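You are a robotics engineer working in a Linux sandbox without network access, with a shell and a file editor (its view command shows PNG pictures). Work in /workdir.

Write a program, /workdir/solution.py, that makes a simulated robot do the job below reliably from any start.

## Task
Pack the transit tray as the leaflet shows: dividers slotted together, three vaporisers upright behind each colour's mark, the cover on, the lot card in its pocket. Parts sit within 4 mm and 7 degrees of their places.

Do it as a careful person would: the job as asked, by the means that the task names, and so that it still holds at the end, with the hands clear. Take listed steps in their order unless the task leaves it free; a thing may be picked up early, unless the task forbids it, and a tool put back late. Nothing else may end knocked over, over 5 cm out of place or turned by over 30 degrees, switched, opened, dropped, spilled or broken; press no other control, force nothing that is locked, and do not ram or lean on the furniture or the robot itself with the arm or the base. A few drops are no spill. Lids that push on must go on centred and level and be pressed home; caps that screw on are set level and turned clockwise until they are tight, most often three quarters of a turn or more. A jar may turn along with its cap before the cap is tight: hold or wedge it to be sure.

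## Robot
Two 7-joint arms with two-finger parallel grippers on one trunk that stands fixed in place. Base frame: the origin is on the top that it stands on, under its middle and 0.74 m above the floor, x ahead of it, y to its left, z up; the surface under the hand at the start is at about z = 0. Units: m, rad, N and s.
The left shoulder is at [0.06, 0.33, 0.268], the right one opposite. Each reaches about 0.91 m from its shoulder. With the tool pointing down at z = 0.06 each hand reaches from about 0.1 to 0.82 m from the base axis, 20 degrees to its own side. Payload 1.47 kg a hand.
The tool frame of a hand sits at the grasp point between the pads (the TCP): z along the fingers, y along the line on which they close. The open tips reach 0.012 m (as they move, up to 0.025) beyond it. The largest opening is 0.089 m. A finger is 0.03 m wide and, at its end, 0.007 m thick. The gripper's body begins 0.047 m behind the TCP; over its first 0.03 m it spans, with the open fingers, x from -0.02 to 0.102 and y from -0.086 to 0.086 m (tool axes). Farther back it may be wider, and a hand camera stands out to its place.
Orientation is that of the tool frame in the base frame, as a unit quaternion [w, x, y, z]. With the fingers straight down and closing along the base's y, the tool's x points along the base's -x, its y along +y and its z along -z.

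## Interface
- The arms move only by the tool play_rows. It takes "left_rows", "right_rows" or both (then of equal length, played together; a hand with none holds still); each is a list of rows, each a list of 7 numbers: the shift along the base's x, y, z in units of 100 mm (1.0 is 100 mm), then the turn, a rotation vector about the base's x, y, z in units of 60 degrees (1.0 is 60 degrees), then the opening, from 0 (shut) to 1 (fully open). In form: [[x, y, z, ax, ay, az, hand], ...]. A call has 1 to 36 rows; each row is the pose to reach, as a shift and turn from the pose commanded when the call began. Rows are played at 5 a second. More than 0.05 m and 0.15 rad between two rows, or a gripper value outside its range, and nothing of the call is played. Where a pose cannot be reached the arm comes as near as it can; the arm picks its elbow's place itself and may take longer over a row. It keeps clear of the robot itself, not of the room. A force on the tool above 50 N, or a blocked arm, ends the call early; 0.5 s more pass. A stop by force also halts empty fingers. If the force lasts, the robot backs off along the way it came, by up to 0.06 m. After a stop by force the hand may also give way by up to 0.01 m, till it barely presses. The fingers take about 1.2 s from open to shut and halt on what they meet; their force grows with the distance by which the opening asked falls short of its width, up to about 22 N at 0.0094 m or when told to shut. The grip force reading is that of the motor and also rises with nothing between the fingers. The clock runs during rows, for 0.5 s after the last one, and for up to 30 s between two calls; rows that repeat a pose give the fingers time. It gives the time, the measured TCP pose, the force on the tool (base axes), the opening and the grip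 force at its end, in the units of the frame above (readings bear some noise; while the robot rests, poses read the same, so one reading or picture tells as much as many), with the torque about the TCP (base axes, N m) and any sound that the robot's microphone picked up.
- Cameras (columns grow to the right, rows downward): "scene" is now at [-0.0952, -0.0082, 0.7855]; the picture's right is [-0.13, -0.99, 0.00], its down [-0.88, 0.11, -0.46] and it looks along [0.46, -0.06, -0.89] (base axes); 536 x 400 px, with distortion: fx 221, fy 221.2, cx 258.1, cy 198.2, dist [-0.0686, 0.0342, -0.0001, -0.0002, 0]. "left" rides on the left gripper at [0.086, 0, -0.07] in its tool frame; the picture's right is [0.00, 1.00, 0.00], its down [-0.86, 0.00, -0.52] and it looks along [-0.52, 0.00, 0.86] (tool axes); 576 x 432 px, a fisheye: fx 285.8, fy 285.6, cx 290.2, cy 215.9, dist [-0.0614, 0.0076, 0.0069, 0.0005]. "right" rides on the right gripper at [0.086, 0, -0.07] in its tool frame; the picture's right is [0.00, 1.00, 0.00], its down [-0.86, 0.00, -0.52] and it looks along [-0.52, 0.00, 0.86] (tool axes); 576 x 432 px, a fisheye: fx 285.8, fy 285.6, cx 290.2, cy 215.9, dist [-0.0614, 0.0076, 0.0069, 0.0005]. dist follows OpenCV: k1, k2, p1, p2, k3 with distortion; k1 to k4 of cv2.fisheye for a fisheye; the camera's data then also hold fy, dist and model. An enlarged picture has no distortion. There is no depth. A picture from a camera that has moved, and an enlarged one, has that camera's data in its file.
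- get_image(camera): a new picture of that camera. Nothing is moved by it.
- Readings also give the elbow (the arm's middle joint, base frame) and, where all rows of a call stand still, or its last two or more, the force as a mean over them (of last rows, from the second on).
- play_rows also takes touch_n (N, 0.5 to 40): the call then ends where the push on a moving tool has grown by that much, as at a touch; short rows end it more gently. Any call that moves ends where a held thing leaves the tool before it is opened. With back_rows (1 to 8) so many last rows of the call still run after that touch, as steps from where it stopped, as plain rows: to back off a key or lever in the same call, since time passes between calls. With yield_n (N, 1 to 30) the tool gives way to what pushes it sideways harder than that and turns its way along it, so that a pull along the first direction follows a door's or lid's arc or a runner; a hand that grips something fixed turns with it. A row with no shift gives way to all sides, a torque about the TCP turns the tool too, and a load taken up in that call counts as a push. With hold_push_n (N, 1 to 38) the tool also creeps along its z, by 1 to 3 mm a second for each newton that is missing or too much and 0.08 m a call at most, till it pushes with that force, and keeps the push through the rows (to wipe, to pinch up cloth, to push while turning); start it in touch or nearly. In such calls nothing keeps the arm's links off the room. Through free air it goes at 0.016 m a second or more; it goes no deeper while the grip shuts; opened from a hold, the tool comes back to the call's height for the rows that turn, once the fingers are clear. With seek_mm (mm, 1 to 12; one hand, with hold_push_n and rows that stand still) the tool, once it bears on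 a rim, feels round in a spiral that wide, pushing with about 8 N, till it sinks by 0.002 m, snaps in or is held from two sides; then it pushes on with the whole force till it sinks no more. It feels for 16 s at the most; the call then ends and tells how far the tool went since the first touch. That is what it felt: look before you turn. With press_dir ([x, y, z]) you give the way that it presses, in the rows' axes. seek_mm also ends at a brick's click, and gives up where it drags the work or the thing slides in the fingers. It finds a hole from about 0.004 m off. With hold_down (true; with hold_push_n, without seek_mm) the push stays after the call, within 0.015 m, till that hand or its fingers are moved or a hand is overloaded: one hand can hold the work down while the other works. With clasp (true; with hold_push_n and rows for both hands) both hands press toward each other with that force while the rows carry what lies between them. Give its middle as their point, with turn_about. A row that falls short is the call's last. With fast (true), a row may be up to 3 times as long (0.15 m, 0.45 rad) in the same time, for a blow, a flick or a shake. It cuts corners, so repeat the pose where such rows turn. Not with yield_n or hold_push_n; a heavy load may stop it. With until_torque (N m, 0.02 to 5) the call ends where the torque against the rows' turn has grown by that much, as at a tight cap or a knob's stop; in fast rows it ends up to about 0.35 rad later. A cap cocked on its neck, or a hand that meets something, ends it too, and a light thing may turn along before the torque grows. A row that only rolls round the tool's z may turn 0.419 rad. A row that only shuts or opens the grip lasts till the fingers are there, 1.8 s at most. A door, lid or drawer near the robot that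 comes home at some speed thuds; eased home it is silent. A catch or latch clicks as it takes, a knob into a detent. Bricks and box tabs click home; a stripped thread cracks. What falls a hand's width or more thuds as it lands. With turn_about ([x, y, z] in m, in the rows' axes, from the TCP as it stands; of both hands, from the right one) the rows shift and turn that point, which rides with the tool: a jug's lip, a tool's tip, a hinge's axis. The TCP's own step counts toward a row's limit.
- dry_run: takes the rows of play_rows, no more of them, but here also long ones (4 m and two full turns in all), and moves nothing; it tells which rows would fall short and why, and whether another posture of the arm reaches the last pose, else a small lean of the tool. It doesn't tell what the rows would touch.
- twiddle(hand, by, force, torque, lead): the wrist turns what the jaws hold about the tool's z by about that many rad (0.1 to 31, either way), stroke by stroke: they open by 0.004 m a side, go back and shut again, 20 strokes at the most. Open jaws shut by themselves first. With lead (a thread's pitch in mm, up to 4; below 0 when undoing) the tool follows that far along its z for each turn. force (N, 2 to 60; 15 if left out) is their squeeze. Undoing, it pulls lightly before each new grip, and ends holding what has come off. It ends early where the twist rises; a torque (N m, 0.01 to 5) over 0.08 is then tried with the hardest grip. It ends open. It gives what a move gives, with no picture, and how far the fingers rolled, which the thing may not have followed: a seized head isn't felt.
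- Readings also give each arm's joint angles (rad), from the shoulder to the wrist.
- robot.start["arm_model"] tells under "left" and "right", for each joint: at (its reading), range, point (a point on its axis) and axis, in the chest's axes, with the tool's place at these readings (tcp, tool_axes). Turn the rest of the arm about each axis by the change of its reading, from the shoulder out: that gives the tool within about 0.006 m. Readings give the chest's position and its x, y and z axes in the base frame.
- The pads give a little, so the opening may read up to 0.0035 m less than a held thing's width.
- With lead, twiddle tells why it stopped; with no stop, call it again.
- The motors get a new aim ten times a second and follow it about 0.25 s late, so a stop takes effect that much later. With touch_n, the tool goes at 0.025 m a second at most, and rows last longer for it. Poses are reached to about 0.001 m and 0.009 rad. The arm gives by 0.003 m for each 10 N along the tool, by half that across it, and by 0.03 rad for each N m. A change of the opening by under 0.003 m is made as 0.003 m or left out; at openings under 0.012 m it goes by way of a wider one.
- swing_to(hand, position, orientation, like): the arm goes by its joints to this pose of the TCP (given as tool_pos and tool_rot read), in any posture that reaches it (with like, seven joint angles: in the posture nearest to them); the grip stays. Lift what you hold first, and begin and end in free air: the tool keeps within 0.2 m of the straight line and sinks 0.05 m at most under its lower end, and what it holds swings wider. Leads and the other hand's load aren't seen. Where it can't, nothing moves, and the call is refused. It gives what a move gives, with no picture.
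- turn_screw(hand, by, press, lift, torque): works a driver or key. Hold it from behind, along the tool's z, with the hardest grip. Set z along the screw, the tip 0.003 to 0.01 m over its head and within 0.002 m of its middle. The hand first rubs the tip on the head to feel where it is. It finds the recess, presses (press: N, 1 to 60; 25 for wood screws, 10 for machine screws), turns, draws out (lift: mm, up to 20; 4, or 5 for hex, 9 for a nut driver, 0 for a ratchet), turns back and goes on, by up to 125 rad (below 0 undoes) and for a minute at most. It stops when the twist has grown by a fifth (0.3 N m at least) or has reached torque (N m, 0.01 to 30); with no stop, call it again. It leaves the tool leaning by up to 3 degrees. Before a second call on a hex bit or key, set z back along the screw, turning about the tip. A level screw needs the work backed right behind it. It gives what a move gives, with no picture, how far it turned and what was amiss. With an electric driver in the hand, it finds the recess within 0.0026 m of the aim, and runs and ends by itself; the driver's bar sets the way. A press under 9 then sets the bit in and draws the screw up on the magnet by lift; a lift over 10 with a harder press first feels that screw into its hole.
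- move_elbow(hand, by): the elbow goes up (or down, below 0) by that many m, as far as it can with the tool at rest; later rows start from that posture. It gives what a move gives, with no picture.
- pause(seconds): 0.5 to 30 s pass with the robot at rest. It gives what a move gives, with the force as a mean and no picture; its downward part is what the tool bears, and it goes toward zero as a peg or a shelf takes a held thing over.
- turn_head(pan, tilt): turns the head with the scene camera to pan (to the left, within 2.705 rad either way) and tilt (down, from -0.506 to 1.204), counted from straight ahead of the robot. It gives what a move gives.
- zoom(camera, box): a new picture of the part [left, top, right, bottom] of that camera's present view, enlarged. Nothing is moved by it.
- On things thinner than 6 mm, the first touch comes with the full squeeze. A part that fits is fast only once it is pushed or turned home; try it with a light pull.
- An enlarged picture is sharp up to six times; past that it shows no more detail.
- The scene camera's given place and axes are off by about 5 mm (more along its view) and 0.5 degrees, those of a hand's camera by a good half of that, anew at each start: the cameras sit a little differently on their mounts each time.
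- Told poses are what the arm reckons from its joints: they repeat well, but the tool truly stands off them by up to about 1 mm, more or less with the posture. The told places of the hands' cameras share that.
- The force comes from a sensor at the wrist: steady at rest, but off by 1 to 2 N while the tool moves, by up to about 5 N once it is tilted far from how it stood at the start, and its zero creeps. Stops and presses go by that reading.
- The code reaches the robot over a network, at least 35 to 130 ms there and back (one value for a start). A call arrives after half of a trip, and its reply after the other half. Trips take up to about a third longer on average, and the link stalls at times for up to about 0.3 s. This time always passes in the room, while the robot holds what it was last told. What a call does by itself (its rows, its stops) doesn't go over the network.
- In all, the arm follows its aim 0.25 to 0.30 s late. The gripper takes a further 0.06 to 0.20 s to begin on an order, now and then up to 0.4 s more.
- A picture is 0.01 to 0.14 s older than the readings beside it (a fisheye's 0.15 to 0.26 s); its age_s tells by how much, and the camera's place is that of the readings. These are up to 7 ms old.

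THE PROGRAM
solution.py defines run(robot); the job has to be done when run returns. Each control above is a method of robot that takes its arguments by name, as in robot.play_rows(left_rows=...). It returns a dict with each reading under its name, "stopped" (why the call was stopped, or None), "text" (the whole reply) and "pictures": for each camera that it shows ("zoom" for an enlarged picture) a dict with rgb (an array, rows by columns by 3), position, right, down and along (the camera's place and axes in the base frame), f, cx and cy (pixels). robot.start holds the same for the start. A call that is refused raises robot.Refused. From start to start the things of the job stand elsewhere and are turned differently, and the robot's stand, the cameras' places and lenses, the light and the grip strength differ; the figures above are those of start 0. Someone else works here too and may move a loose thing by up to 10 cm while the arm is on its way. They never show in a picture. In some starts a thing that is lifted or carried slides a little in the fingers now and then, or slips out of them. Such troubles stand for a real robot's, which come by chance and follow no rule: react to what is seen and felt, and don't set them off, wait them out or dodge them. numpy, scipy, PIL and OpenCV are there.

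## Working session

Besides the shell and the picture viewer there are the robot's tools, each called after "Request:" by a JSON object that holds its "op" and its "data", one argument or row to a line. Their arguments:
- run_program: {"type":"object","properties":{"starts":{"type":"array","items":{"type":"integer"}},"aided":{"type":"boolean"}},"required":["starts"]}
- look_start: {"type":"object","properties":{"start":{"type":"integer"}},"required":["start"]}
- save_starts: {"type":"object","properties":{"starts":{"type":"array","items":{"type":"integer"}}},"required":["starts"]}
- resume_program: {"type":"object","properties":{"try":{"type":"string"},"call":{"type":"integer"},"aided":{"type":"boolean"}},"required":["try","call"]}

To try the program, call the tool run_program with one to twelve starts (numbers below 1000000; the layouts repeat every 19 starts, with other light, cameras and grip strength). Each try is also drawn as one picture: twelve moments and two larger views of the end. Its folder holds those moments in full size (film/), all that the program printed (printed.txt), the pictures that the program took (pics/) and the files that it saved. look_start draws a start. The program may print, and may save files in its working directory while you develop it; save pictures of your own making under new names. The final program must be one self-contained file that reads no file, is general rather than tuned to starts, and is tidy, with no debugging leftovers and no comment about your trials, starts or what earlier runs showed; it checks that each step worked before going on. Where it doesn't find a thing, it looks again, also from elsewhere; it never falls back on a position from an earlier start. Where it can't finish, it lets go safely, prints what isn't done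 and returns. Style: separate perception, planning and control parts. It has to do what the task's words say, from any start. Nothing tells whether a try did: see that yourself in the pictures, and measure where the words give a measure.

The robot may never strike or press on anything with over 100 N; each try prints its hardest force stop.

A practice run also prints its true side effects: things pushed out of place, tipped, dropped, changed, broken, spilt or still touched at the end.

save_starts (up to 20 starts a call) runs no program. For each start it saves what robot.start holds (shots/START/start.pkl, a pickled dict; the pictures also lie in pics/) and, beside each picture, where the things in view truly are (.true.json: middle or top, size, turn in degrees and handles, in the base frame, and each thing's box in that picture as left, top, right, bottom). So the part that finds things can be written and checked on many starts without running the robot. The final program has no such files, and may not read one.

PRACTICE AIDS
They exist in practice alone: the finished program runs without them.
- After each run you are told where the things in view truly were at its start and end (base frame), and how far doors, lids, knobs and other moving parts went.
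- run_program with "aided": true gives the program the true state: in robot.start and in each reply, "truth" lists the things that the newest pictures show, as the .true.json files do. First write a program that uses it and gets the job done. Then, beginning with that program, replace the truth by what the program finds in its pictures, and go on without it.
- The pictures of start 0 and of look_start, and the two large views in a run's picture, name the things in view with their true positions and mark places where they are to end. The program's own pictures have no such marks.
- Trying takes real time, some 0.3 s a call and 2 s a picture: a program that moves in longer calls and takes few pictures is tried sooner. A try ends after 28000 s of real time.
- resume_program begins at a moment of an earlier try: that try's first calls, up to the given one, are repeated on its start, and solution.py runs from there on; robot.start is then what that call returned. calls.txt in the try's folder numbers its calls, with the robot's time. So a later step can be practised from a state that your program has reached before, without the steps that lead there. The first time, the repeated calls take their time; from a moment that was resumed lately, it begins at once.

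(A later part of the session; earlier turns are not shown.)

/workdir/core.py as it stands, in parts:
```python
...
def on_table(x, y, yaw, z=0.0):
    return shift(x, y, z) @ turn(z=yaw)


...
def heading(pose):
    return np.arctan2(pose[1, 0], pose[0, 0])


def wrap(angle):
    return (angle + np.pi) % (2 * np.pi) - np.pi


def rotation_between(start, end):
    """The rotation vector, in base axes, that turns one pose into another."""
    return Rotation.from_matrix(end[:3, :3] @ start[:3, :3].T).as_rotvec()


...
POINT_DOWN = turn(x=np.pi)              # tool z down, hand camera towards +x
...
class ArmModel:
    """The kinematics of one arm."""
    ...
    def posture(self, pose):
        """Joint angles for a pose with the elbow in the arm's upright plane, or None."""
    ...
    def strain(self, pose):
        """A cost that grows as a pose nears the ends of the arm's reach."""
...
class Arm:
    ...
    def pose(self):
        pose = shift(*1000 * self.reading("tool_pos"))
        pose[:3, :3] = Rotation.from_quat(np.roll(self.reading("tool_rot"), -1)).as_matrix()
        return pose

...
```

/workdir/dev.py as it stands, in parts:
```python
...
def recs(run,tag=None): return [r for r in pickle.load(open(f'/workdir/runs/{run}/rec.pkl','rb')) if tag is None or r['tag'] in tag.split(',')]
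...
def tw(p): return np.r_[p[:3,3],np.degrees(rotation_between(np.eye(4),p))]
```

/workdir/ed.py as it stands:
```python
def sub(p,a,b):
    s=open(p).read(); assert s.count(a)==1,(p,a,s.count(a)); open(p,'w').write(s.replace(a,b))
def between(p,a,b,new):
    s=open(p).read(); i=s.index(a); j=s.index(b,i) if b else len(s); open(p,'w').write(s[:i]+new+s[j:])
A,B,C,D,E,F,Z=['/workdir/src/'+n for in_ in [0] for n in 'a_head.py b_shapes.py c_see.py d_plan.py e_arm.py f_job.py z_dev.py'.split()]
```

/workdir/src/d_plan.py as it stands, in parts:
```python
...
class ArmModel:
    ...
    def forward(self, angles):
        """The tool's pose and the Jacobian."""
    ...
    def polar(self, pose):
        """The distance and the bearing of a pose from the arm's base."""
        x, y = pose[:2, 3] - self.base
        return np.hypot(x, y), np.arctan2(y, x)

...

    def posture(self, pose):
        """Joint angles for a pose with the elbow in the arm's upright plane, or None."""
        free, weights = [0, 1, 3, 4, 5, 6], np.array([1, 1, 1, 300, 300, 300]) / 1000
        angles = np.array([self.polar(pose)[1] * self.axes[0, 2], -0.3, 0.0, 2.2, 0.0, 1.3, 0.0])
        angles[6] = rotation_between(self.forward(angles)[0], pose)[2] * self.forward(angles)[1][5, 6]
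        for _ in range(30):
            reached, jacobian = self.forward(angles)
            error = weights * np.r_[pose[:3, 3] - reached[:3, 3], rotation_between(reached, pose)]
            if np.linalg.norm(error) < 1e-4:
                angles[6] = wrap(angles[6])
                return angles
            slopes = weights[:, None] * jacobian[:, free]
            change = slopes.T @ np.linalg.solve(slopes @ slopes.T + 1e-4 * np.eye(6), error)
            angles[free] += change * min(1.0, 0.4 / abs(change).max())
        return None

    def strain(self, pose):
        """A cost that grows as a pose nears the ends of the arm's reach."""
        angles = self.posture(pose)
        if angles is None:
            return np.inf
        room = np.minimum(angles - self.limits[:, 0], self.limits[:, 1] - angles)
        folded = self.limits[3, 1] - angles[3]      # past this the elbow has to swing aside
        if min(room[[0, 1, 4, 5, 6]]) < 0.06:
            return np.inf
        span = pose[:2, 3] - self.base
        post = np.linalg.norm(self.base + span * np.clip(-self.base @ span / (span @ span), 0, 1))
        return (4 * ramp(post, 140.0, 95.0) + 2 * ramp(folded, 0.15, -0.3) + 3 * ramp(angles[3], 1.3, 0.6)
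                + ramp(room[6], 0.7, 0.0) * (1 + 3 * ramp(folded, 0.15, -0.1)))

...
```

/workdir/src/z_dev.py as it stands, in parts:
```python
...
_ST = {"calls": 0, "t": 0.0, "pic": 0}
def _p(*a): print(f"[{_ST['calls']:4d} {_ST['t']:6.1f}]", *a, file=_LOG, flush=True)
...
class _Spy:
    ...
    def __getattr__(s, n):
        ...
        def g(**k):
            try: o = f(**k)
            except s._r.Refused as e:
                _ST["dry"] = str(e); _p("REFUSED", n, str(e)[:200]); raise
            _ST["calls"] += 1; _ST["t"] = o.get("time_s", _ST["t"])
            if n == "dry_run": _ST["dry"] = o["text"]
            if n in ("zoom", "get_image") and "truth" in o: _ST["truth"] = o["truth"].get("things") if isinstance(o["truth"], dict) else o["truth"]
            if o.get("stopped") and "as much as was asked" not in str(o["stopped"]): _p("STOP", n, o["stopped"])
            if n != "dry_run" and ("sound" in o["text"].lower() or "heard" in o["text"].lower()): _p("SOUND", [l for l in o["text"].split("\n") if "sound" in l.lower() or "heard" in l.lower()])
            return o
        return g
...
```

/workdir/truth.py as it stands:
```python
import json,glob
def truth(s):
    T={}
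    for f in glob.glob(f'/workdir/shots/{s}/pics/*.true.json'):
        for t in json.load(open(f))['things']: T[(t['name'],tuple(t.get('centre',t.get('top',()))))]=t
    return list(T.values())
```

```bash
cd /workdir; cut -c1-170 runs/013_start32/log.txt | head -50; cut -c1-170 runs/013_start25/log.txt | head -90
```

```text
[  29   37.3] survey 8 tray [ 237.5 -245.   -88. ] l(373,-280) l(397,-276) s(421,-272) s(444,-268) s(468,-264) l(492,-260) c(210,-482) p(359,-28) p(513,16) p(255,25) o(46
[  30   50.1] REFUSED swing_to it found no way there; nothing moved
[  31   50.1] REFUSED swing_to it found no way there; nothing moved
[  34   53.7] REFUSED swing_to it found no way there; nothing moved
[  35   53.7] REFUSED swing_to it found no way there; nothing moved
[  36   53.7] REFUSED swing_to it found no way there; nothing moved
[  74  111.0] calibrate right 4 mount [-2.6  1.9 -6.7  0.  -0.1  0. ] tray [ 239.2 -244.   -86.8] q 0.59
[  74  111.0] marks ['pink', 'orange', 'white', 'teal'] 0.9584308
[  74  111.0] ===== long divider
[  79  119.1] route right cost 0.6 w 2.6 grasp [ 373.4 -280.4  -80. ] tilt 0 
[  82  122.3] examine  long divider [ 373.3 -277.7  -78.9] moved [-0.1  2.7  1.1] q 0.92
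[  85  131.2] gripped 2.3 24.9 [-0.2  0.   0.3]
[  89  136.0] sight hold [-0.1 -0.5  0.   0.   0.   0. ] q 0.76 tray [ 0.4 -0.5  0.1] q 0.80
[  91  137.4]   TRUTH long divider [-1.7 -1.   0.5] [0.176, 0.003, 0.046]
[  95  143.7] sight hold [-0.1 -0.1  0.   0.  -0.   0.1] q 0.74 tray [-0.  -0.6  0. ] q 0.80
[  97  145.0]   TRUTH long divider [-1.2 -0.2  0. ] [0.176, 0.003, 0.046]
[ 100  149.6]   toe STOP at [-1.  -0.  38.3  0.2  4.   0.2] F [ 0.1 -0.   0.2] T [-4.9  1.3 -1. ] w 2.3
[ 104  152.8] sight hold [ 0.  -0.1  0.   0.   0.   0.1] q 0.72 tray [-0.2 -0.1  0. ] q 0.79
[ 106  154.1]   TRUTH long divider [-1.8  0.   0.1] [0.176, 0.003, 0.046]
[ 109  158.6]   toe STOP at [-1.2  0.6 39.6  0.   3.9  0.1] F [0.  0.2 0. ] T [-2.1 -0.9 -0. ] w 2.3
[ 113  161.8] sight hold [0. 0. 0. 0. 0. 0.] q 0.75 tray [-0.   0.3  0. ] q 0.80
[ 115  163.2]   TRUTH long divider [-1.  -0.4  0.8] [0.176, 0.003, 0.046]
[ 118  167.6]   toe STOP at [-1.1 -0.1 39.1  0.1  3.9  0.1] F [ 0.3 -0.6  0.7] T [ 0.9 -1.1 -3. ] w 2.3
[ 122  170.8] sight hold [ 0. -0.  0.  0. -0.  0.] q 0.74 tray [ 0.1 -0.2 -0. ] q 0.82
[ 124  172.1]   TRUTH long divider [-2.  -0.8  0.4] [0.176, 0.003, 0.046]
[ 127  176.7]   toe  at [-1.  -0.3 34.3 -0.   3.8  0.1] F [0.2 0.2 0.1] T [-2.8  3.2 -0. ] w 2.3
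[ 128  178.2]   slid  at [ 1.3  0.  34.5 -0.   3.8  0.3] F [-1.3  0.3  0.6] T [-0.8  4.1  2. ] w 2.3
[ 129  180.8]   heel  at [ 1.3 -0.  27.9 -0.   0.   0.2] F [-0.8  0.   0.3] T [-5.6  6.3 -3. ] w 2.3
[ 130  183.6]   lowered  at [-0.4  0.   0.3 -0.1 -0.1  0.3] F [ 1.4 -2.4  7.4] T [-5.2 -2.7  3. ] w 2.3
[ 135  196.7] pressed True -0.2 [-0.2 -0.2  0.8]
[ 138  199.4] confirm [ 0.6  0.7 -0.2] q 0.87
[ 138  199.4] ===== long divider
[ 143  205.0] route right cost 1.1 w 2.6 grasp [ 397.  -276.3  -80. ] tilt 0 
[ 146  207.7] examine  long divider [ 396.7 -273.2  -78.9] moved [-0.3  3.1  1.1] q 0.88
[ 149  216.6] gripped 2.3 24.6 [-0.2 -0.5  2. ]
[ 153  221.8] sight hold [ 0.2 -0.4  0.   0.  -0.   0. ] q 0.82 tray [ 0.2  1.  -0.2] q 0.71
[ 155  223.1]   TRUTH long divider [-2.1 -0.8 -0.7] [0.176, 0.003, 0.046]
[ 159  229.4] sight hold [-0.3 -0.2 -0.   0.  -0.   0.1] q 0.78 tray [-0.2 -0.6  0.1] q 0.80
[ 161  230.8]   TRUTH long divider [-1.1 -0.2 -0.6] [0.176, 0.003, 0.046]
[ 164  234.3]   toe  at [-0.3 -0.  46.1 -0.   1.6 -0.1] F [ 0.4 -0.1  0.1] T [1.3 5.9 0. ] w 2.3
[ 165  235.7]   slid  at [-0.3 -0.  46.1 -0.   1.6 -0.1] F [ 0.4 -0.2  0.1] T [3.3 4.8 0. ] w 2.3
[ 166  236.6]   heel  at [-0.3 -0.  46.1 -0.   1.6 -0.1] F [ 0.3 -0.   0.1] T [0.2 4.  0. ] w 2.3
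[ 167  237.4]   lowered  at [-1.7 -0.  46.1 -0.   1.6 -0.1] F [0.2 0.2 0.2] T [-1.8  3.1  1. ] w 2.3
[ 168  238.6] SETBACK the right arm was held up: None
[ 201  287.0] survey 8 tray [ 238.5 -244.4  -86.8] l(398,-271) s(421,-267) s(445,-262) s(469,-258) l(492,-254) c(208,-482) p(360,-26) p(514,19) p(255,28) o(462,-29) o(145
[ 206  309.3] route right cost 1.5 w 2.6 grasp [ 397.7 -270.8  -80. ] tilt 0 
[ 209  312.8] examine  long divider [ 397.  -272.9  -79.1] moved [-0.7 -2.1  0.9] q 0.86
[ 212  321.9] gripped 2.3 25.2 [-0.6 -0.3  0.5]
[ 216  327.1] sight hold [ 0.3 -0.6 -0.   0.   0.   0.1] q 0.70 tray [-0.1  0.5 -0.1] q 0.73
[ 218  328.5]   TRUTH long divider [-2.  -1.1  0.8] [0.176, 0.003, 0.046]
[  30   36.7] survey 8 tray [ 257.5 -257.5  -92. ] l(355,-256) l(379,-259) s(403,-261) s(427,-264) s(451,-266) l(475,-269) c(282,-488) p(493,31) p(352,-49) p(155,-101) o(
[  55   85.4] calibrate right 4 mount [-0.1 -1.5 -0.3  0.1  0.   0. ] tray [ 260.8 -257.1  -91.3] q 0.68
[  58   93.0] REFUSED swing_to it found no way there; nothing moved
[  59   93.0] REFUSED swing_to it found no way there; nothing moved
[  84  123.8] calibrate left 4 mount [ 0.2 -1.6  3.6 -0.2 -0.1  0.1] tray [ 260.6 -258.   -91.5] q 0.74
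[  84  123.8] marks ['pink', 'orange', 'white', 'teal'] 0.9977987
[  84  123.8] ===== long divider
[  89  132.3] route left cost 0.6 w 2.6 grasp [ 355.3 -256.2  -96. ] tilt 0 
[  92  135.5] examine  long divider [ 356.4 -257.7  -97.6] moved [ 1.1 -1.4 -1.6] q 0.89
[  95  144.2] gripped 2.5 21.9 [-0.6 -0.1  0.1]
[  99  148.7] sight hold [ 0.3 -0.4  0.   0.  -0.  -0. ] q 0.84 tray [ 0.1 -0.1  0. ] q 0.79
[ 101  150.0]   TRUTH long divider [-0.9  0.3  0.2] [0.176, 0.003, 0.046]
[ 105  156.3] sight hold [ 0.1  0.   0.  -0.  -0.  -0. ] q 0.92 tray [ 0.2 -0.4 -0. ] q 0.85
[ 107  157.6]   TRUTH long divider [-0.4  0.2 -0.4] [0.176, 0.003, 0.046]
[ 110  162.2]   toe  at [-1.2  0.1 34.5  0.1  3.9 -0. ] F [ 0.2 -0.6 -0.3] T [ 7.9  2.2 -1. ] w 2.5
[ 111  163.6]   slid  at [ 0.4  0.1 34.6  0.   4.1 -0.2] F [-1.7 -0.9 -0.2] T [ 8.7 11.2 -3. ] w 2.5
[ 112  165.6]   heel STOP at [ 0.9  0.3 30.9  0.1  1.7 -0.2] F [-0.7 -0.3 -0.7] T [ 4.7 10.1 -0. ] w 2.5
[ 116  168.8] sight hold [ 0.  0.  0. -0. -0. -0.] q 0.90 tray [ 0.5  0.1 -0.1] q 0.76
[ 118  170.0]   TRUTH long divider [-0.9 -0.4  0.1] [0.176, 0.003, 0.046]
[ 121  174.6]   toe  at [-0.6 -0.5 34.   0.   4.1  0. ] F [ 0.  -0.8 -0.5] T [13.   1.4 -1. ] w 2.5
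[ 122  176.1]   slid  at [ 0.3 -0.2 33.9  0.   4.3  0. ] F [-2.6 -1.1  0.4] T [ 9.7 11.3 -5. ] w 2.5
[ 123  178.8]   heel STOP at [ 2.1 -0.6 28.9  0.1  0.4 -0.1] F [-0.6 -0.2 -0.1] T [ 9.9  5.3 -1. ] w 2.5
[ 127  182.0] sight hold [-0. -0.  0. -0. -0.  0.] q 0.94 tray [ 1.2  0.  -0.2] q 0.82
[ 129  183.2]   TRUTH long divider [-0.8 -0.4  0.7] [0.176, 0.003, 0.046]
[ 132  187.8]   toe  at [-1.5 -0.2 34.3 -0.1  3.9  0. ] F [ 0.2 -0.6 -0.3] T [ 5.9  4.2 -2. ] w 2.5
[ 133  189.3]   slid  at [ 0.2  0.2 35.  -0.3  4.1 -0. ] F [-3.7 -1.7  1.4] T [  0.8   8.  -13. ] w 2.5
[ 134  190.7]   heel STOP at [ 1.3  0.2 33.7 -0.3  3.   0.1] F [ 0.1 -0.7 -0.4] T [ 6.7  9.2 -3. ] w 2.5
[ 138  193.9] sight hold [-0.  0.  0. -0. -0.  0.] q 0.91 tray [1.1 0.4 0. ] q 0.81
[ 140  195.2]   TRUTH long divider [-0.5 -0.6 -0.2] [0.176, 0.003, 0.046]
[ 143  199.8]   toe  at [-0.8 -0.5 34.3  0.   3.8  0.2] F [ 0.4 -0.6 -0.2] T [ 7.8  6.2 -3. ] w 2.5
[ 144  201.2]   slid  at [ 1.4 -0.5 34.1 -0.1  3.9  0.2] F [-1.4 -0.7  0.4] T [ 8.8  7.3 -3. ] w 2.5
[ 145  203.5]   heel STOP at [ 1.7 -0.3 30.   0.1  1.5  0.1] F [ 0.1 -0.4 -0.4] T [ 7.7  8.2 -1. ] w 2.5
[ 149  206.6] sight hold [ 0.  0.  0. -0. -0. -0.] q 0.89 tray [ 0.4  0.  -0. ] q 0.80
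[ 151  207.9]   TRUTH long divider [-0.2 -0.   0.6] [0.176, 0.003, 0.046]
[ 154  212.8]   toe STOP at [-0.5  0.1 36.7 -0.2  3.5  0. ] F [-0.2 -0.5 -0. ] T [ 4.9  3.2 -3. ] w 2.5
[ 158  216.0] sight hold [ 0. -0.  0. -0. -0.  0.] q 0.89 tray [-0.  -0.3  0. ] q 0.78
[ 160  217.3]   TRUTH long divider [-0.5  0.3  0.7] [0.176, 0.003, 0.046]
[ 163  221.8]   toe  at [-2.8 -0.2 34.   0.3  4.2  0.2] F [ 0.3 -0.4  0.3] T [ 5.9  3.2 -2. ] w 2.5
[ 164  223.3]   slid  at [ 0.1 -0.2 34.3  0.3  4.2  0.2] F [ 0.3 -0.5 -0. ] T [ 6.9  4.2 -2. ] w 2.5
[ 165  225.9]   heel  at [ 1.2 -0.3 27.9  0.1  0.2  0.1] F [ 0.1 -0.5  0.1] T [ 7.   0.2 -1. ] w 2.5
[ 166  228.7]   lowered  at [ 0.  -0.   0.4  0.1  0.  -0.1] F [-2.3 -1.3  5.3] T [ 1. -1. -1.] w 2.5
[ 171  241.5] pressed False 0.5 [-1.6  2.7  6.4]
[ 174  244.2] confirm [ 0.3  0.6 -0. ] q 0.91
[ 174  244.2] ===== long divider
[ 179  249.5] route left cost 1.1 w 2.6 grasp [ 379.2 -258.7  -96. ] tilt 0 
[ 182  252.1] examine  long divider [ 380.  -260.5  -97.6] moved [ 0.8 -1.8 -1.6] q 0.90
[ 185  261.2] gripped 2.5 21.6 [-0.7 -0.2 -0.2]
[ 189  265.9] sight hold [ 0.5 -0.4  0.   0.  -0.  -0. ] q 0.92 tray [-0.   0.4 -0. ] q 0.85
[ 191  267.2]   TRUTH long divider [ 0.2  0.  -0.2] [0.176, 0.003, 0.046]
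[ 195  273.5] sight hold [ 0.1 -0.   0.   0.  -0.   0. ] q 0.87 tray [ 0.  -0.3  0.1] q 0.84
[ 197  274.8]   TRUTH long divider [-0.5  0.   0.4] [0.176, 0.003, 0.046]
[ 200  279.4]   toe  at [-1.4 -0.3 34.2 -0.1  4.1 -0.1] F [ 0.4 -0.7 -0.2] T [10.8  5.3 -3. ] w 2.5
[ 201  280.8]   slid  at [ 0.7  0.5 34.3  0.   4.1 -0.1] F [-0.8 -0.  -0.2] T [3.8 6.1 1. ] w 2.5
[ 202  282.4]   heel STOP at [ 0.6 -0.1 33.  -0.1  3.  -0.1] F [-0.5 -0.4 -0.5] T [ 6.7  9.2 -1. ] w 2.5
[ 206  285.8] sight hold [ 0. -0.  0. -0.  0.  0.] q 0.80 tray [ 0.1  0.  -0. ] q 0.87
[ 208  287.1]   TRUTH long divider [-0.4  0.3  0.4] [0.176, 0.003, 0.046]
[ 211  291.7]   toe  at [-0.5 -0.1 33.7  0.   3.5  0.2] F [ 0.4 -0.3 -0.2] T [ 4.8  5.2 -2. ] w 2.5
[ 212  293.1]   slid  at [ 0.6  0.1 33.9  0.1  3.7  0.1] F [-3.  -1.   1.1] T [ 3.7  9.1 -7. ] w 2.5
[ 213  294.4]   heel STOP at [ 1.1  0.  33.1  0.1  2.8  0.3] F [-0.5 -0.3 -0.6] T [ 9.7  8.3 -0. ] w 2.5
[ 217  297.6] sight hold [-0.  0.  0. -0. -0. -0.] q 0.89 tray [0.7 0.  0.1] q 0.82
[ 219  298.9]   TRUTH long divider [-0.3  0.2 -0.1] [0.176, 0.003, 0.046]
[ 222  303.5]   toe  at [-1.5 -0.5 33.7  0.   4.   0.1] F [ 0.5 -0.4 -0.3] T [ 5.8  6.2 -2. ] w 2.5
[ 223  304.9]   slid  at [-0.  -0.3 34.1 -0.1  4.3  0.1] F [-3.  -1.1  1.2] T [ 5.8  8.2 -8. ] w 2.5
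[ 224  307.9]   heel STOP at [ 1.6 -0.6 28.7  0.2  0.4  0.2] F [-0.6 -0.5  0.1] T [ 4.9  5.1 -3. ] w 2.5
[ 228  311.0] sight hold [-0. -0.  0. -0. -0. -0.] q 0.92 tray [ 1.7 -0.3  0.2] q 0.78
[ 230  312.4]   TRUTH long divider [-0.4 -0.2 -0.1] [0.176, 0.003, 0.046]
[ 233  317.0]   toe  at [-0.8  0.4 34.  -0.2  3.5  0. ] F [ 0.2 -0.6 -0.3] T [ 8.9  3.2 -2. ] w 2.5
[ 234  318.4]   slid  at [ 0.6  0.2 33.6 -0.2  3.7  0. ] F [-1.7 -0.7  0.2] T [ 3.8  7.1 -6. ] w 2.5
[ 235  321.1]   heel  at [ 1.3 -0.  27.5 -0.3 -0.2  0.1] F [-0.7 -0.1 -0.5] T [6.8 6.2 0. ] w 2.5
[ 236  323.9]   lowered  at [ 0.4  0.1  0.4 -0.3  0.1  0. ] F [-2.1 -1.3  5.7] T [ 2.2 30.1  0. ] w 2.5
[ 241  337.5] pressed True 0.7 [-0.3  0.   0.7]
[ 244  340.2] confirm [1.3 0.1 0. ] q 0.91
[ 244  340.2] ===== short divider
[ 250  352.3] route right cost 1.1 w 2.6 grasp [ 403.1 -261.2  -96. ] tilt 0 
[ 253  355.5] examine  short divider [ 404.5 -262.6  -97.3] moved [ 1.4 -1.3 -1.3] q 0.96
[ 256  364.2] gripped 2.5 21.8 [ 0.6 -0.3  0.6]
[ 260  371.8] sight hold [ 0.2 -0.1 -0.   0.   0.   0.1] q 0.86 tray [-0.7  0.4  0.4] q 0.74
[ 262  373.1]   TRUTH short divider [-0.  -0.1  0.5] [0.091, 0.003, 0.046]
[ 266  378.9] sight hold [ 0.1 -0.   0.   0.   0.   0.1] q 0.75 tray [ 0.1  0.1 -0.1] q 0.79
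[ 268  380.4]   TRUTH short divider [-0.3  0.2 -0.5] [0.091, 0.003, 0.046]
[ 271  386.4]   toe  at [-1.7 -0.4 15.2 -0.2  3.5  0.2] F [ 0.1 -0.4  0.2] T [ 4.  -1.9 -2. ] w 2.5
[ 272  387.9]   slid  at [ 1.  -0.3 15.2 -0.1  3.5  0.2] F [ 0.1 -0.5  0. ] T [ 6.  -0.9 -3. ] w 2.5
[ 273  389.7]   heel STOP at [ 1.3 -0.  14.5  0.1  1.7  0.2] F [ 0.  -0.4  0.4] T [ 2.  2. -3.] w 2.5
[ 277  392.9] sight hold [ 0.1 -0.1  0.   0.   0.   0.1] q 0.74 tray [-0.   0.1 -0. ] q 0.78
[ 279  394.2]   TRUTH short divider [-0.4 -0.2 -0.2] [0.091, 0.003, 0.046]
[ 282  400.2]   toe  at [-0.5 -0.2 15.2 -0.1  3.  -0.3] F [ 0.2 -0.4 -0.3] T [ 4.  -0.9 -3. ] w 2.5
[ 283  401.6]   slid  at [ 1.1 -0.6 15.2  0.   3.5 -0.2] F [-1.3  0.2 -0.4] T [-1.2 12.  -2. ] w 2.5
[ 284  404.4]   heel STOP at [ 1.6 -0.5 12.7 -0.1  0.4 -0.3] F [-2.7  0.1  0.8] T [-1.3 16.  -3. ] w 2.5
[ 288  407.6] sight hold [-0.   0.1  0.   0.   0.   0. ] q 0.74 tray [-0.3  0.5 -0.1] q 0.79
[ 290  408.9]   TRUTH short divider [-0.9 -0.5 -0.3] [0.091, 0.003, 0.046]
```

```bash
cd /workdir && tail -1 runs/013_start25/log.txt runs/013_start32/log.txt 2>/dev/null; grep real runs/013_*/log.txt; ls runs/013_start32 | grep -v "^o0" ; sed -n '160,168p' runs/013_start32/calls.txt | cut -c1-400; sed -n '90,140p' runs/013_start25/log.txt | grep -v "sight\|TRUTH" | cut -c1-170
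```

```text
runs/013_start25/log.txt:[ 684 1002.8] end; real 1839 s
runs/013_start32/log.txt:[ 363  572.2] end; real 1022 s
calls.txt
film
film.png
log.txt
pics
printed.txt
rec.pkl
solution.py
160 230.8 s pause
161 230.9 s get_image
162 232.0 s play_rows
163 233.0 s play_rows
164 234.3 s play_rows
165 235.7 s play_rows
166 236.6 s play_rows
167 237.4 s play_rows
168 238.6 s play_rows
[ 293  415.1]   toe STOP at [-0.7 -0.4 16.3 -0.1  3.3  0.1] F [ 0.3 -1.2  0.2] T [-2.1  5.  -6. ] w 2.5
[ 302  425.5]   toe  at [-0.8  0.  15.4 -0.1  3.1  0.1] F [ 0.6  0.  -0.1] T [-1.1  7.  -3. ] w 2.5
[ 303  426.9]   slid  at [ 1.8  0.4 15.5 -0.1  3.1  0.1] F [-0.6  0.2  0.7] T [-3.   1.9 -2. ] w 2.5
[ 304  428.5]   heel STOP at [ 2.7  0.5 15.6 -0.1  2.   0. ] F [-0.1 -0.   0.2] T [-3.1  2.9 -3. ] w 2.5
[ 313  438.9]   toe  at [-1.2 -0.4 14.7  0.   3.2  0.1] F [0.5 0.2 0. ] T [ 1.9  3.  -2. ] w 2.5
[ 314  440.4]   slid  at [-0.4 -0.6 14.5  0.   3.5  0.1] F [-2.7  0.3  1.2] T [ 3.7 13.1  0. ] w 2.5
[ 315  442.5]   heel STOP at [ 3.5  0.3 15.  -0.1  1.   0. ] F [-0.1 -0.2  0.3] T [ 1.1 -3.  -2. ] w 2.5
[ 324  451.6]   toe STOP at [-0.7  0.1 27.6  0.   3.7  0.3] F [ 0.3 -0.2 -0.1] T [-2.  2. -3.] w 2.5
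[ 333  462.1]   toe STOP at [-0.9  0.3 17.6 -0.5  3.2  0.3] F [ 0.7 -0.8 -0. ] T [-3.  -0.1 -6. ] w 2.5
[ 342  472.5]   toe  at [-2.   0.2 16.  -0.1  3.7  0.3] F [0.5 0.3 0.2] T [ 6.   1.1 -0. ] w 2.5
[ 343  473.9]   slid  at [ 0.8  0.1 15.9 -0.2  3.7  0.2] F [ 0.4 -0.1  0.1] T [ 2.  2. -2.] w 2.5
[ 344  475.1]   heel STOP at [ 0.8  0.1 15.5 -0.1  3.1  0.2] F [-0.2 -0.2 -0.2] T [ 0.8  7.  -3. ] w 2.5
[ 345  476.1] SETBACK it does not go in
[ 378  527.8] survey 8 tray [ 263.7 -263.   -91.3] s(404,-264) s(428,-266) s(452,-269) l(476,-271) c(285,-488) p(492,32) p(351,-48) p(158,-101) o(420,-16) o(222,-31) o(16
[ 383  550.7] route right cost 1.1 w 2.6 grasp [ 404.2 -263.7  -96. ] tilt 0 
[ 386  554.1] examine  short divider [ 404.  -261.9  -97.3] moved [-0.2  1.9 -1.3] q 0.86
[ 389  562.8] gripped 2.5 22.0 [ 0.6 -0.6  0.3]
[ 404  584.9]   toe  at [-1.5  0.1 15.7  0.1  3.3  0.2] F [0.2 0.  0. ] T [ 0. -1. -3.] w 2.5
[ 405  586.3]   slid  at [ 0.8  0.  15.7  0.1  3.5  0.2] F [-0.2 -0.2  0.4] T [-3.1  3.9 -4. ] w 2.5
[ 406  587.5]   heel STOP at [ 0.9 -0.  15.6 -0.   3.2  0. ] F [ 0.3 -0.3  0.4] T [ 1.9  5.  -4. ] w 2.5
[ 415  598.0]   toe  at [-0.5 -0.6 15.3 -0.2  2.9  0.1] F [ 0.7  0.6 -0. ] T [ 4.9  4.1 -0. ] w 2.5
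[ 416  599.5]   slid  at [ 1.1 -0.4 15.7 -0.2  3.   0.2] F [-2.5  0.5  1.7] T [ 5.8  9.1 -0. ] w 2.5
[ 417  600.8]   heel STOP at [ 1.5 -0.5 15.4 -0.2  2.1  0.2] F [-0.7  0.1  0.3] T [ 2.  0. -2.] w 2.5
[ 426  611.3]   toe  at [-1.7 -0.1 15.3 -0.   3.  -0.2] F [ 1.1 -0.3  0.4] T [ 7.1 -2.8 -3. ] w 2.5
[ 427  612.8]   slid  at [ 0.4 -0.1 14.8 -0.1  3.2 -0.2] F [-0.7 -0.1 -0.2] T [ 4.9  5.1 -2. ] w 2.5
[ 428  614.4]   heel STOP at [ 0.2 -0.1 13.6 -0.   2.1 -0.2] F [-1.  -0.2 -0.4] T [ 5.9  4.1 -3. ] w 2.5
[ 437  625.1]   toe  at [-1.  -0.1 14.6 -0.   2.9 -0. ] F [ 0.2 -0.2 -0.2] T [ 3.  -0.9 -3. ] w 2.5
[ 438  626.5]   slid  at [ 1.9  0.2 15.8 -0.   2.9  0.1] F [ 0.1 -0.3  0. ] T [ 5.  -1.9 -3. ] w 2.5
[ 439  627.6]   heel STOP at [ 2.1  0.3 15.5 -0.   2.7 -0. ] F [-0.2 -0.6  0.3] T [ 4.  -1.9 -4. ] w 2.5
```

```bash
cd /workdir && ls runs/013_start32/film; grep -v "sight\|TRUTH" runs/013_start32/log.txt | sed -n '28,60p' | cut -c1-170; python3 - <<'EOF'
from dev import *
R=recs('013_start32')
st=R[0]['start']
for s in ('left','right'):
    m=ArmModel(st,s);print(s,m.limits.T,m.points,m.axes,sep='\n')
for r in R:
    if r['tag']=='sight': print(r['call'],tw(r['tool'])[:3],np.degrees(heading(r['tool'])),m.posture(r['tool']),m.strain(r['tool']))
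EOF
```

```text
00_0s.png
01_28s.png
02_65s.png
03_93s.png
04_121s.png
05_153s.png
06_181s.png
07_233s.png
08_303s.png
09_376s.png
10_467s.png
11_572s.png
[ 166  236.6]   heel  at [-0.3 -0.  46.1 -0.   1.6 -0.1] F [ 0.3 -0.   0.1] T [0.2 4.  0. ] w 2.3
[ 167  237.4]   lowered  at [-1.7 -0.  46.1 -0.   1.6 -0.1] F [0.2 0.2 0.2] T [-1.8  3.1  1. ] w 2.3
[ 168  238.6] SETBACK the right arm was held up: None
[ 201  287.0] survey 8 tray [ 238.5 -244.4  -86.8] l(398,-271) s(421,-267) s(445,-262) s(469,-258) l(492,-254) c(208,-482) p(360,-26) p(514,19) p(255,28) o(462,-29) o(145
[ 206  309.3] route right cost 1.5 w 2.6 grasp [ 397.7 -270.8  -80. ] tilt 0 
[ 209  312.8] examine  long divider [ 397.  -272.9  -79.1] moved [-0.7 -2.1  0.9] q 0.86
[ 212  321.9] gripped 2.3 25.2 [-0.6 -0.3  0.5]
[ 227  340.0]   toe  at [-0.3  0.5 45.2 -0.2  1.3  0.2] F [ 0.3 -0.2 -0.1] T [3.3 4.8 1. ] w 2.3
[ 228  341.4]   slid  at [-0.3  0.5 45.2 -0.2  1.3  0.2] F [ 0.5 -0.2  0.1] T [ 2.4  6.9 -0. ] w 2.3
[ 229  342.3]   heel  at [-0.3  0.5 45.2 -0.2  1.3  0.2] F [ 0.6 -0.   0.4] T [1.5 8.9 1. ] w 2.3
[ 230  343.1]   lowered  at [-1.7  0.5 45.2 -0.2  1.3  0.2] F [ 0.3 -0.   0.2] T [0.2 4.  1. ] w 2.3
[ 231  344.5] SETBACK the right arm was held up: None
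[ 264  395.6] survey 8 tray [ 238.3 -244.4  -86.8] l(398,-271) s(421,-267) s(445,-262) s(469,-258) l(492,-254) c(208,-482) p(360,-27) p(514,18) p(254,28) o(462,-29) o(145
[ 269  417.2] route right cost 1.6 w 2.6 grasp [ 397.7 -270.8  -80. ] tilt 0 
[ 272  420.7] examine  long divider [ 397.1 -271.8  -79.4] moved [-0.6 -1.   0.6] q 0.88
[ 275  429.6] gripped 2.3 24.9 [-2.3 -1.   0.6]
[ 290  447.3]   toe  at [ 0.   0.3 45.8  0.   1.1 -0. ] F [ 0.3 -0.2  0.5] T [ 1.2  3.9 -0. ] w 2.3
[ 291  448.8]   slid  at [ 1.  -0.4 45.8  0.   1.1 -0.1] F [ 0.4 -0.1  0.4] T [1.3 5.9 1. ] w 2.3
[ 292  449.6]   heel  at [ 1.  -0.4 45.8  0.   1.1 -0.1] F [ 0.3 -0.   0.4] T [-0.8  4.1 -0. ] w 2.3
[ 293  450.5]   lowered  at [-0.4 -0.4 45.8  0.   1.1 -0.1] F [ 0.6 -0.2  0.5] T [ 1.5  7.9 -0. ] w 2.3
[ 294  451.7] SETBACK the right arm was held up: None
[ 327  499.8] survey 8 tray [ 238.3 -244.6  -86.8] l(398,-271) s(421,-267) s(445,-262) s(469,-258) l(492,-254) c(208,-482) p(360,-26) p(514,19) p(255,28) o(462,-29) o(145
[ 332  521.0] route right cost 1.6 w 2.6 grasp [ 397.7 -270.8  -80. ] tilt 0 
[ 335  524.5] examine  long divider [ 396.5 -271.1  -79.3] moved [-1.3 -0.2  0.7] q 0.88
[ 338  533.9] gripped 2.3 24.4 [-0.2 -0.7  0.6]
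[ 353  551.3]   toe  at [-0.5 -0.2 46.6  0.   1.1  0.1] F [0.7 0.6 0.2] T [-8.4 11.5  1. ] w 2.3
[ 354  552.8]   slid  at [ 1.   0.2 46.5  0.   1.1  0.1] F [0.8 0.4 0. ] T [-4.3 13.3  1. ] w 2.3
[ 355  553.6]   heel  at [ 1.   0.3 46.5  0.   1.1  0.1] F [0.6 0.4 0.3] T [-6.5  9.4  0. ] w 2.3
[ 356  554.4]   lowered  at [-0.4  0.3 46.5  0.   1.1  0.1] F [0.8 0.4 0.3] T [-5.3 13.3  0. ] w 2.3
[ 357  555.7] SETBACK the right arm was held up: None
[ 363  572.2] end; real 1022 s
left
[[-3.05 -2.02 -3.05 -0.05 -3.05 -1.66 -3.05]
 [ 3.05  2.06  3.05  3.16  3.05  3.11  3.05]]
[[ 59.87 330.12 268.  ]
 [ 59.87 330.12 268.  ]
 [102.78 304.84 556.8 ]
 [141.49 270.56 548.  ]
 [405.78  39.26 549.6 ]
 [405.78  39.26 549.6 ]
 [462.6  -11.21 452.6 ]]
[[ 0.    0.   -1.  ]
 [ 0.51  0.86  0.  ]
 [-0.15  0.09 -0.99]
 [ 0.66  0.75 -0.03]
 [-0.73  0.65  0.22]
 [ 0.66  0.75  0.  ]
 [ 0.   -0.    1.  ]]
right
[[-3.05 -2.02 -3.05 -0.05 -3.05 -1.66 -3.05]
 [ 3.05  2.06  3.05  3.16  3.05  3.11  3.05]]
[[  60.13 -329.88  268.  ]
 [  60.13 -329.88  268.  ]
 [ -42.52 -188.22  503.1 ]
 [  -2.82 -207.    531.8 ]
 [ 290.16 -388.28  600.  ]
 [ 290.16 -388.28  600.  ]
 [ 352.37 -432.06  503.1 ]]
[[ 0.    0.    1.  ]
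 [ 0.81  0.59  0.  ]
 [-0.35  0.48  0.8 ]
 [ 0.55  0.8  -0.24]
 [ 0.82 -0.57 -0.02]
 [ 0.57  0.82 -0.  ]
 [-0.   -0.   -1.  ]]
89 [ 253.1 -243.5  179.2] -86.72625249080775 [ 0.43 -0.97  0.    2.91 -0.    1.2   1.94] 0.0
95 [ 253.3 -244.1   94.7] -86.66184596291889 [ 0.42 -0.79  0.    3.09 -0.01  0.85  1.94] 0.3570662707016842
104 [ 253.2 -243.8   94.6] -86.66374212430178 [ 0.42 -0.79  0.    3.09 -0.    0.85  1.93] 0.3444439126682342
113 [ 253.4 -243.9   93.9] -86.73548514051095 [ 0.42 -0.79  0.    3.09 -0.01  0.84  1.94] 0.3698465812536082
122 [ 253.  -242.9   94.3] -86.78179918428727 [ 0.42 -0.79  0.    3.09  0.    0.84  1.94] 0.34782307215257585
153 [ 223.9 -245.   179.4] -86.55974379342103 [ 0.48 -1.13  0.    2.96 -0.    1.31  1.99] 0.0
159 [ 225.3 -245.1   94.3] -87.007629239958 [ 0.47 -0.99  0.    3.17 -0.    0.96  1.99] 0.6974758156863325
216 [ 224.2 -245.   179.9] -86.78607174191876 [ 0.48 -1.13  0.    2.96  0.    1.31  1.99] 0.0
222 [ 225.1 -245.    94.7] -86.73224554227758 [ 0.47 -0.99  0.    3.17  0.    0.96  1.99] 0.7085731676581755
279 [ 224.2 -245.6  178.9] -86.53169818966106 [ 0.47 -1.13  0.    2.96 -0.    1.3   1.99] 0.0
285 [ 225.7 -245.4   94.4] -86.97798915791658 [ 0.47 -0.98  0.    3.16 -0.    0.96  1.99] 0.6924723342460446
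342 [ 223.7 -246.1  180. ] -86.79038462756976 [ 0.47 -1.13  0.    2.96 -0.    1.31  1.99] 0.0
348 [ 225.  -245.5   95. ] -86.76443340264359 [ 0.47 -0.99  0.    3.17 -0.    0.97  1.99] 0.6950620357760373
```

View /workdir/runs/013_start32/film.png

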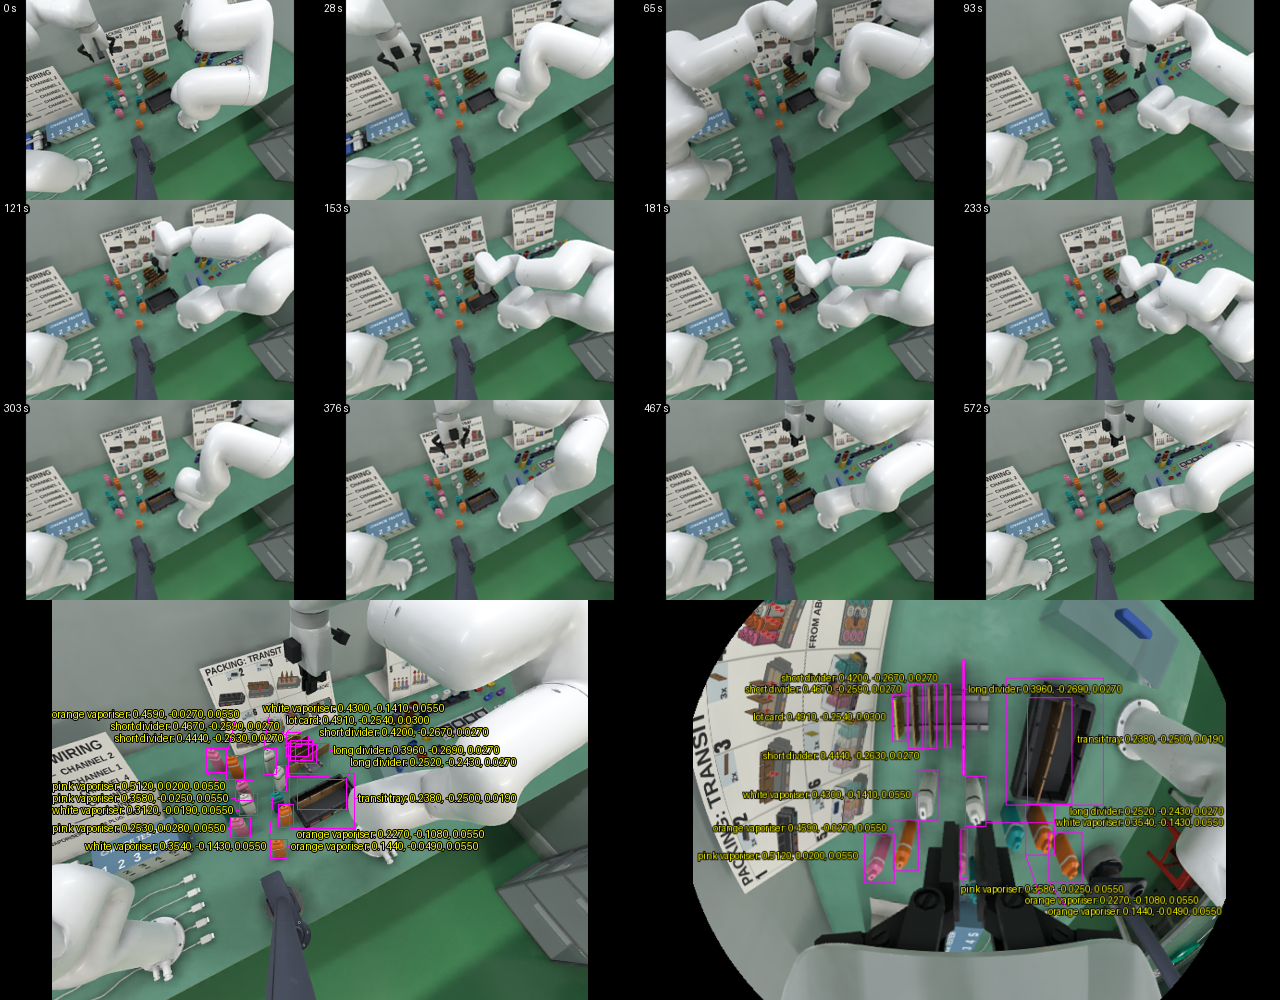

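```bash
cd /workdir && cat > e2.py <<'EOF'
from ed import *
between(D,'    def posture(self, pose):','    def strain','''    def posture(self, pose, aside=0.0):
        """Joint angles for a pose, or None; aside is the forearm's roll, which swings the elbow out."""
        free, weights = [0, 1, 2, 3, 5, 6], np.array([1, 1, 1, 300, 300, 300]) / 1000
        angles = np.array([self.polar(pose)[1] * self.axes[0, 2], -0.5, 0.0, 2.4, aside, 1.3, 0.0])
        angles[6] = rotation_between(self.forward(angles)[0], pose)[2] * self.forward(angles)[1][5, 6]
        for _ in range(40):
            reached, jacobian = self.forward(angles)
            error = weights * np.r_[pose[:3, 3] - reached[:3, 3], rotation_between(reached, pose)]
            if np.linalg.norm(error) < 1e-4:
                angles[6] = wrap(angles[6])
                return angles
            slopes = weights[:, None] * jacobian[:, free]
            change = slopes.T @ np.linalg.solve(slopes @ slopes.T + 1e-4 * np.eye(6), error)
            angles[free] += change * min(1.0, 0.4 / abs(change).max())
        return None

''')
sub(Z,'''            if n == "dry_run": _ST["dry"] = o["text"]''','''            if n == "dry_run":
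                _ST["dry"] = o["text"]
                if "every row is in reach" not in o["text"]: _p("DRY", list(k), " ".join(o["text"].split())[:330])
            if n == "play_rows" and "short" in o["text"] and not o.get("stopped"): _p("SHORT", [l for l in o["text"].split("\\n") if "short" in l][0][:200])''')
EOF
cp src/d_plan.py /tmp/d_old.py; python3 e2.py; python3 - <<'EOF'
from dev import *
st=recs('013_start32')[0]['start'];m=ArmModel(st,'right')
for P in [(397,-273,300),(397,-273,180),(397,-273,50),(224,-245,180),(224,-245,48),(210,-280,48),(500,100,100)]:
    for a in (0,0.3,0.6,-0.6,0.9,1.2):
        print(P,a,m.posture(on_table(P[0],P[1],-1.5,P[2])@POINT_DOWN,a))
EOF
```

```text
(397, -273, 300) 0 [ 0.17 -0.47  0.    2.28  0.    1.33  1.67]
(397, -273, 300) 0.3 [-0.56 -0.57  0.56  2.27  0.3   1.38  1.37]
(397, -273, 300) 0.6 [-1.06 -0.85  0.85  2.23  0.6   1.56  1.07]
(397, -273, 300) -0.6 [ 1.4  -0.85 -0.85  2.23 -0.6   1.56  2.27]
(397, -273, 300) 0.9 [-1.49 -1.29  0.87  2.18  0.9   1.93  0.74]
(397, -273, 300) 1.2 [-2.23 -1.87  0.44  2.08  1.2   2.69  0.3 ]
(397, -273, 180) 0 [ 0.17 -0.38  0.    2.56  0.    0.96  1.67]
(397, -273, 180) 0.3 [-0.46 -0.46  0.6   2.55  0.3   1.    1.42]
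(397, -273, 180) 0.6 [-0.89 -0.67  0.96  2.52  0.6   1.13  1.17]
(397, -273, 180) -0.6 [ 1.22 -0.67 -0.96  2.52 -0.6   1.13  2.17]
(397, -273, 180) 0.9 [-1.18 -1.04  1.11  2.48  0.9   1.4   0.91]
(397, -273, 180) 1.2 [-1.49 -1.61  1.07  2.43  1.2   1.92  0.66]
(397, -273, 50) 0 [ 0.17 -0.05  0.    2.71  0.    0.49  1.67]
(397, -273, 50) 0.3 [-1.04 -0.15  1.26  2.7   0.3   0.51  1.45]
(397, -273, 50) 0.6 [-1.22 -0.32  1.47  2.68  0.6   0.58  1.23]
(397, -273, 50) -0.6 [ 1.55 -0.32 -1.47  2.68 -0.6   0.58  2.1 ]
(397, -273, 50) 0.9 [-1.28 -0.56  1.55  2.64  0.9   0.74  1.02]
(397, -273, 50) 1.2 [-1.31 -0.95  1.55  2.6   1.2   1.06  0.83]
(224, -245, 180) 0 [ 0.48 -1.13  0.    2.96  0.    1.31  1.98]
(224, -245, 180) 0.3 [ 0.12 -1.18  0.32  2.95  0.3   1.36  1.68]
(224, -245, 180) 0.6 [-0.29 -1.36  0.62  2.92  0.6   1.55  1.34]
(224, -245, 180) -0.6 [ 1.24 -1.36 -0.62  2.92 -0.6   1.55  2.61]
(224, -245, 180) 0.9 [-1.   -1.95  0.77  2.82  0.9   2.17  0.77]
(224, -245, 180) 1.2 None
(224, -245, 48) 0 [ 0.48 -0.76  0.    3.24  0.    0.66  1.98]
(224, -245, 48) 0.3 [ 0.35 -0.77  0.27  3.23  0.3   0.68  1.81]
(224, -245, 48) 0.6 [ 0.19 -0.8   0.56  3.21  0.6   0.74  1.64]
(224, -245, 48) -0.6 [ 0.76 -0.8  -0.56  3.21 -0.6   0.74  2.32]
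(224, -245, 48) 0.9 [-0.01 -0.91  0.88  3.18  0.9   0.88  1.45]
(224, -245, 48) 1.2 [-0.24 -1.21  1.2   3.14  1.2   1.21  1.26]
(210, -280, 48) 0 [ 0.32 -1.05  0.    3.33  0.    0.86  1.82]
(210, -280, 48) 0.3 [ 0.24 -1.05  0.26  3.33  0.3   0.88  1.68]
(210, -280, 48) 0.6 [ 0.14 -1.08  0.54  3.31  0.6   0.94  1.53]
(210, -280, 48) -0.6 [ 0.5  -1.08 -0.54  3.31 -0.6   0.94  2.11]
(210, -280, 48) 0.9 [-0.01 -1.16  0.85  3.28  0.9   1.07  1.37]
(210, -280, 48) 1.2 [-0.21 -1.42  1.18  3.24  1.2   1.38  1.19]
(500, 100, 100) 0 [ 0.77  0.62 -0.    1.55  0.    0.97  2.27]
(500, 100, 100) 0.3 [ 1.1   0.66 -0.42  1.54  0.3   1.    2.1 ]
(500, 100, 100) 0.6 [-1.79 -0.78  2.35  1.52  0.6   1.09  1.93]
(500, 100, 100) -0.6 [ 3.33 -0.78 -2.35  1.52 -0.6   1.09  2.62]
(500, 100, 100) 0.9 [-1.62 -0.97  2.03  1.5   0.9   1.24  1.79]
(500, 100, 100) 1.2 [-1.54 -1.22  1.74  1.47  1.2   1.45  1.69]
```

```bash
cd /workdir && python3 - <<'EOF'
from ed import *
sub(D,'''-0.5, 0.0, 2.4, aside, 1.3, 0.0])''','''-0.5, 0.0, 2.4, aside, 1.2 * np.cos(aside), 0.0])''')
EOF
python3 - <<'EOF'
from dev import *
st=recs('013_start32')[0]['start'];m=ArmModel(st,'right')
for P in [(397,-273,300),(397,-273,250),(397,-273,180),(397,-273,50),(224,-245,300),(224,-245,250),(224,-245,180),(224,-245,48),(210,-280,48),(500,0,270),(500,0,120),(160,-50,270)]:
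    for a in (2.95,2.7):
        print(P,a,m.posture(on_table(P[0],P[1],-1.5,P[2])@POINT_DOWN,a))
from truth import truth
for s in range(19):
    T=truth(s);t=[t for t in T if t['name']=='transit tray'][0];c=np.array(t['centre'][:2])*1e3
    r=[t for t in T if t['name']=='long divider'][0]
    print(s,c,t['yaw'],'rR %.0f rL %.0f'%(np.hypot(*(c-(60,-330))),np.hypot(*(c-(60,330)))),'rack',r['centre'][:2],r['yaw'])
EOF
```

```text
(397, -273, 300) 2.95 [ 2.07 -0.19 -1.74  1.78  2.95 -1.33 -1.26]
(397, -273, 300) 2.7 [ 2.03 -0.44 -1.47  1.81  2.7  -1.4  -0.99]
(397, -273, 250) 2.95 [ 2.16 -0.19 -1.86  1.9   2.95 -1.19 -1.27]
(397, -273, 250) 2.7 [ 2.05 -0.42 -1.55  1.93  2.7  -1.26 -0.99]
(397, -273, 180) 2.95 [ 2.48 -0.2  -2.21  2.03  2.95 -1.   -1.27]
(397, -273, 180) 2.7 [ 2.18 -0.39 -1.76  2.06  2.7  -1.05 -1.01]
(397, -273, 50) 2.95 [-0.1   0.37  0.33  2.15  2.95 -0.65 -1.28]
(397, -273, 50) 2.7 [ 2.75 -0.43 -2.43  2.17  2.7  -0.68 -1.02]
(224, -245, 300) 2.95 [ 1.1  -0.55 -0.37  2.3   2.95 -1.36 -0.82]
(224, -245, 300) 2.7 [ 1.77 -0.79 -0.64  2.34  2.7  -1.49 -0.32]
(224, -245, 250) 2.95 [ 1.05 -0.52 -0.36  2.43  2.95 -1.21 -0.84]
(224, -245, 250) 2.7 [ 1.65 -0.74 -0.66  2.47  2.7  -1.33 -0.39]
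(224, -245, 180) 2.95 [ 1.01 -0.44 -0.38  2.58  2.95 -0.98 -0.87]
(224, -245, 180) 2.7 [ 1.54 -0.62 -0.7   2.61  2.7  -1.07 -0.49]
(224, -245, 48) 2.95 [ 1.49 -0.11 -0.93  2.73  2.95 -0.48 -0.91]
(224, -245, 48) 2.7 [ 1.83 -0.23 -1.18  2.76  2.7  -0.52 -0.59]
(210, -280, 48) 2.95 [ 0.94 -0.17 -0.53  2.82  2.95 -0.48 -1.05]
(210, -280, 48) 2.7 [ 1.41 -0.27 -0.88  2.85  2.7  -0.51 -0.71]
(500, 0, 270) 2.95 None
(500, 0, 270) 2.7 None
(500, 0, 120) 2.95 [ 0.56  1.01  0.22  0.84  2.95 -1.31 -0.91]
(500, 0, 120) 2.7 [ 0.46  1.03  0.5   0.86  2.7  -1.34 -0.79]
(160, -50, 270) 2.95 [ 2.42 -0.21 -1.03  2.03  2.95 -1.23 -0.18]
(160, -50, 270) 2.7 [ 2.78 -0.46 -1.18  2.05  2.7  -1.3   0.13]
0 [286. -68.] -86.0 rR 346 rL 458 rack [0.379, -0.056] -91.0
1 [227. -54.] -101.0 rR 323 rL 419 rack [0.332, -0.07] -90.0
2 [243. -58.] -78.0 rR 328 rL 429 rack [0.37, -0.095] -109.0
3 [ 241. -108.] 60.0 rR 286 rL 474 rack [0.377, -0.137] -80.0
4 [229. -43.] -93.0 rR 333 rL 409 rack [0.327, -0.05] -89.0
5 [235. -58.] -76.0 rR 323 rL 426 rack [0.372, -0.04] -116.0
6 [ 260. -265.] -92.0 rR 210 rL 628 rack [0.356, -0.257] -98.0
7 [265. -48.] -86.0 rR 349 rL 430 rack [0.375, -0.042] -84.0
8 [248. -65.] -74.0 rR 325 rL 437 rack [0.372, -0.033] -88.0
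9 [224. -80.] -99.0 rR 299 rL 442 rack [0.332, -0.07] -90.0
10 [275. -69.] -79.0 rR 338 rL 453 rack [0.382, -0.07] -90.0
11 [ 282. -105.] -97.0 rR 316 rL 488 rack [0.382, -0.07] -90.0
12 [284. -24.] -97.0 rR 379 rL 419 rack [0.382, -0.02] -90.0
13 [ 238. -250.] -87.0 rR 195 rL 607 rack [0.372, -0.277] -79.0
14 [ 242. -287.] -66.0 rR 187 rL 643 rack [0.372, -0.29] -90.0
15 [ 244. -296.] -106.0 rR 187 rL 652 rack [0.37, -0.246] -75.0
16 [261.  48.] -88.0 rR 428 rL 346 rack [0.359, -0.013] -95.0
17 [ 279. -306.] -98.0 rR 220 rL 673 rack [0.382, -0.27] -90.0
18 [283. -96.] -87.0 rR 323 rL 481 rack [0.379, -0.071] -97.0
```

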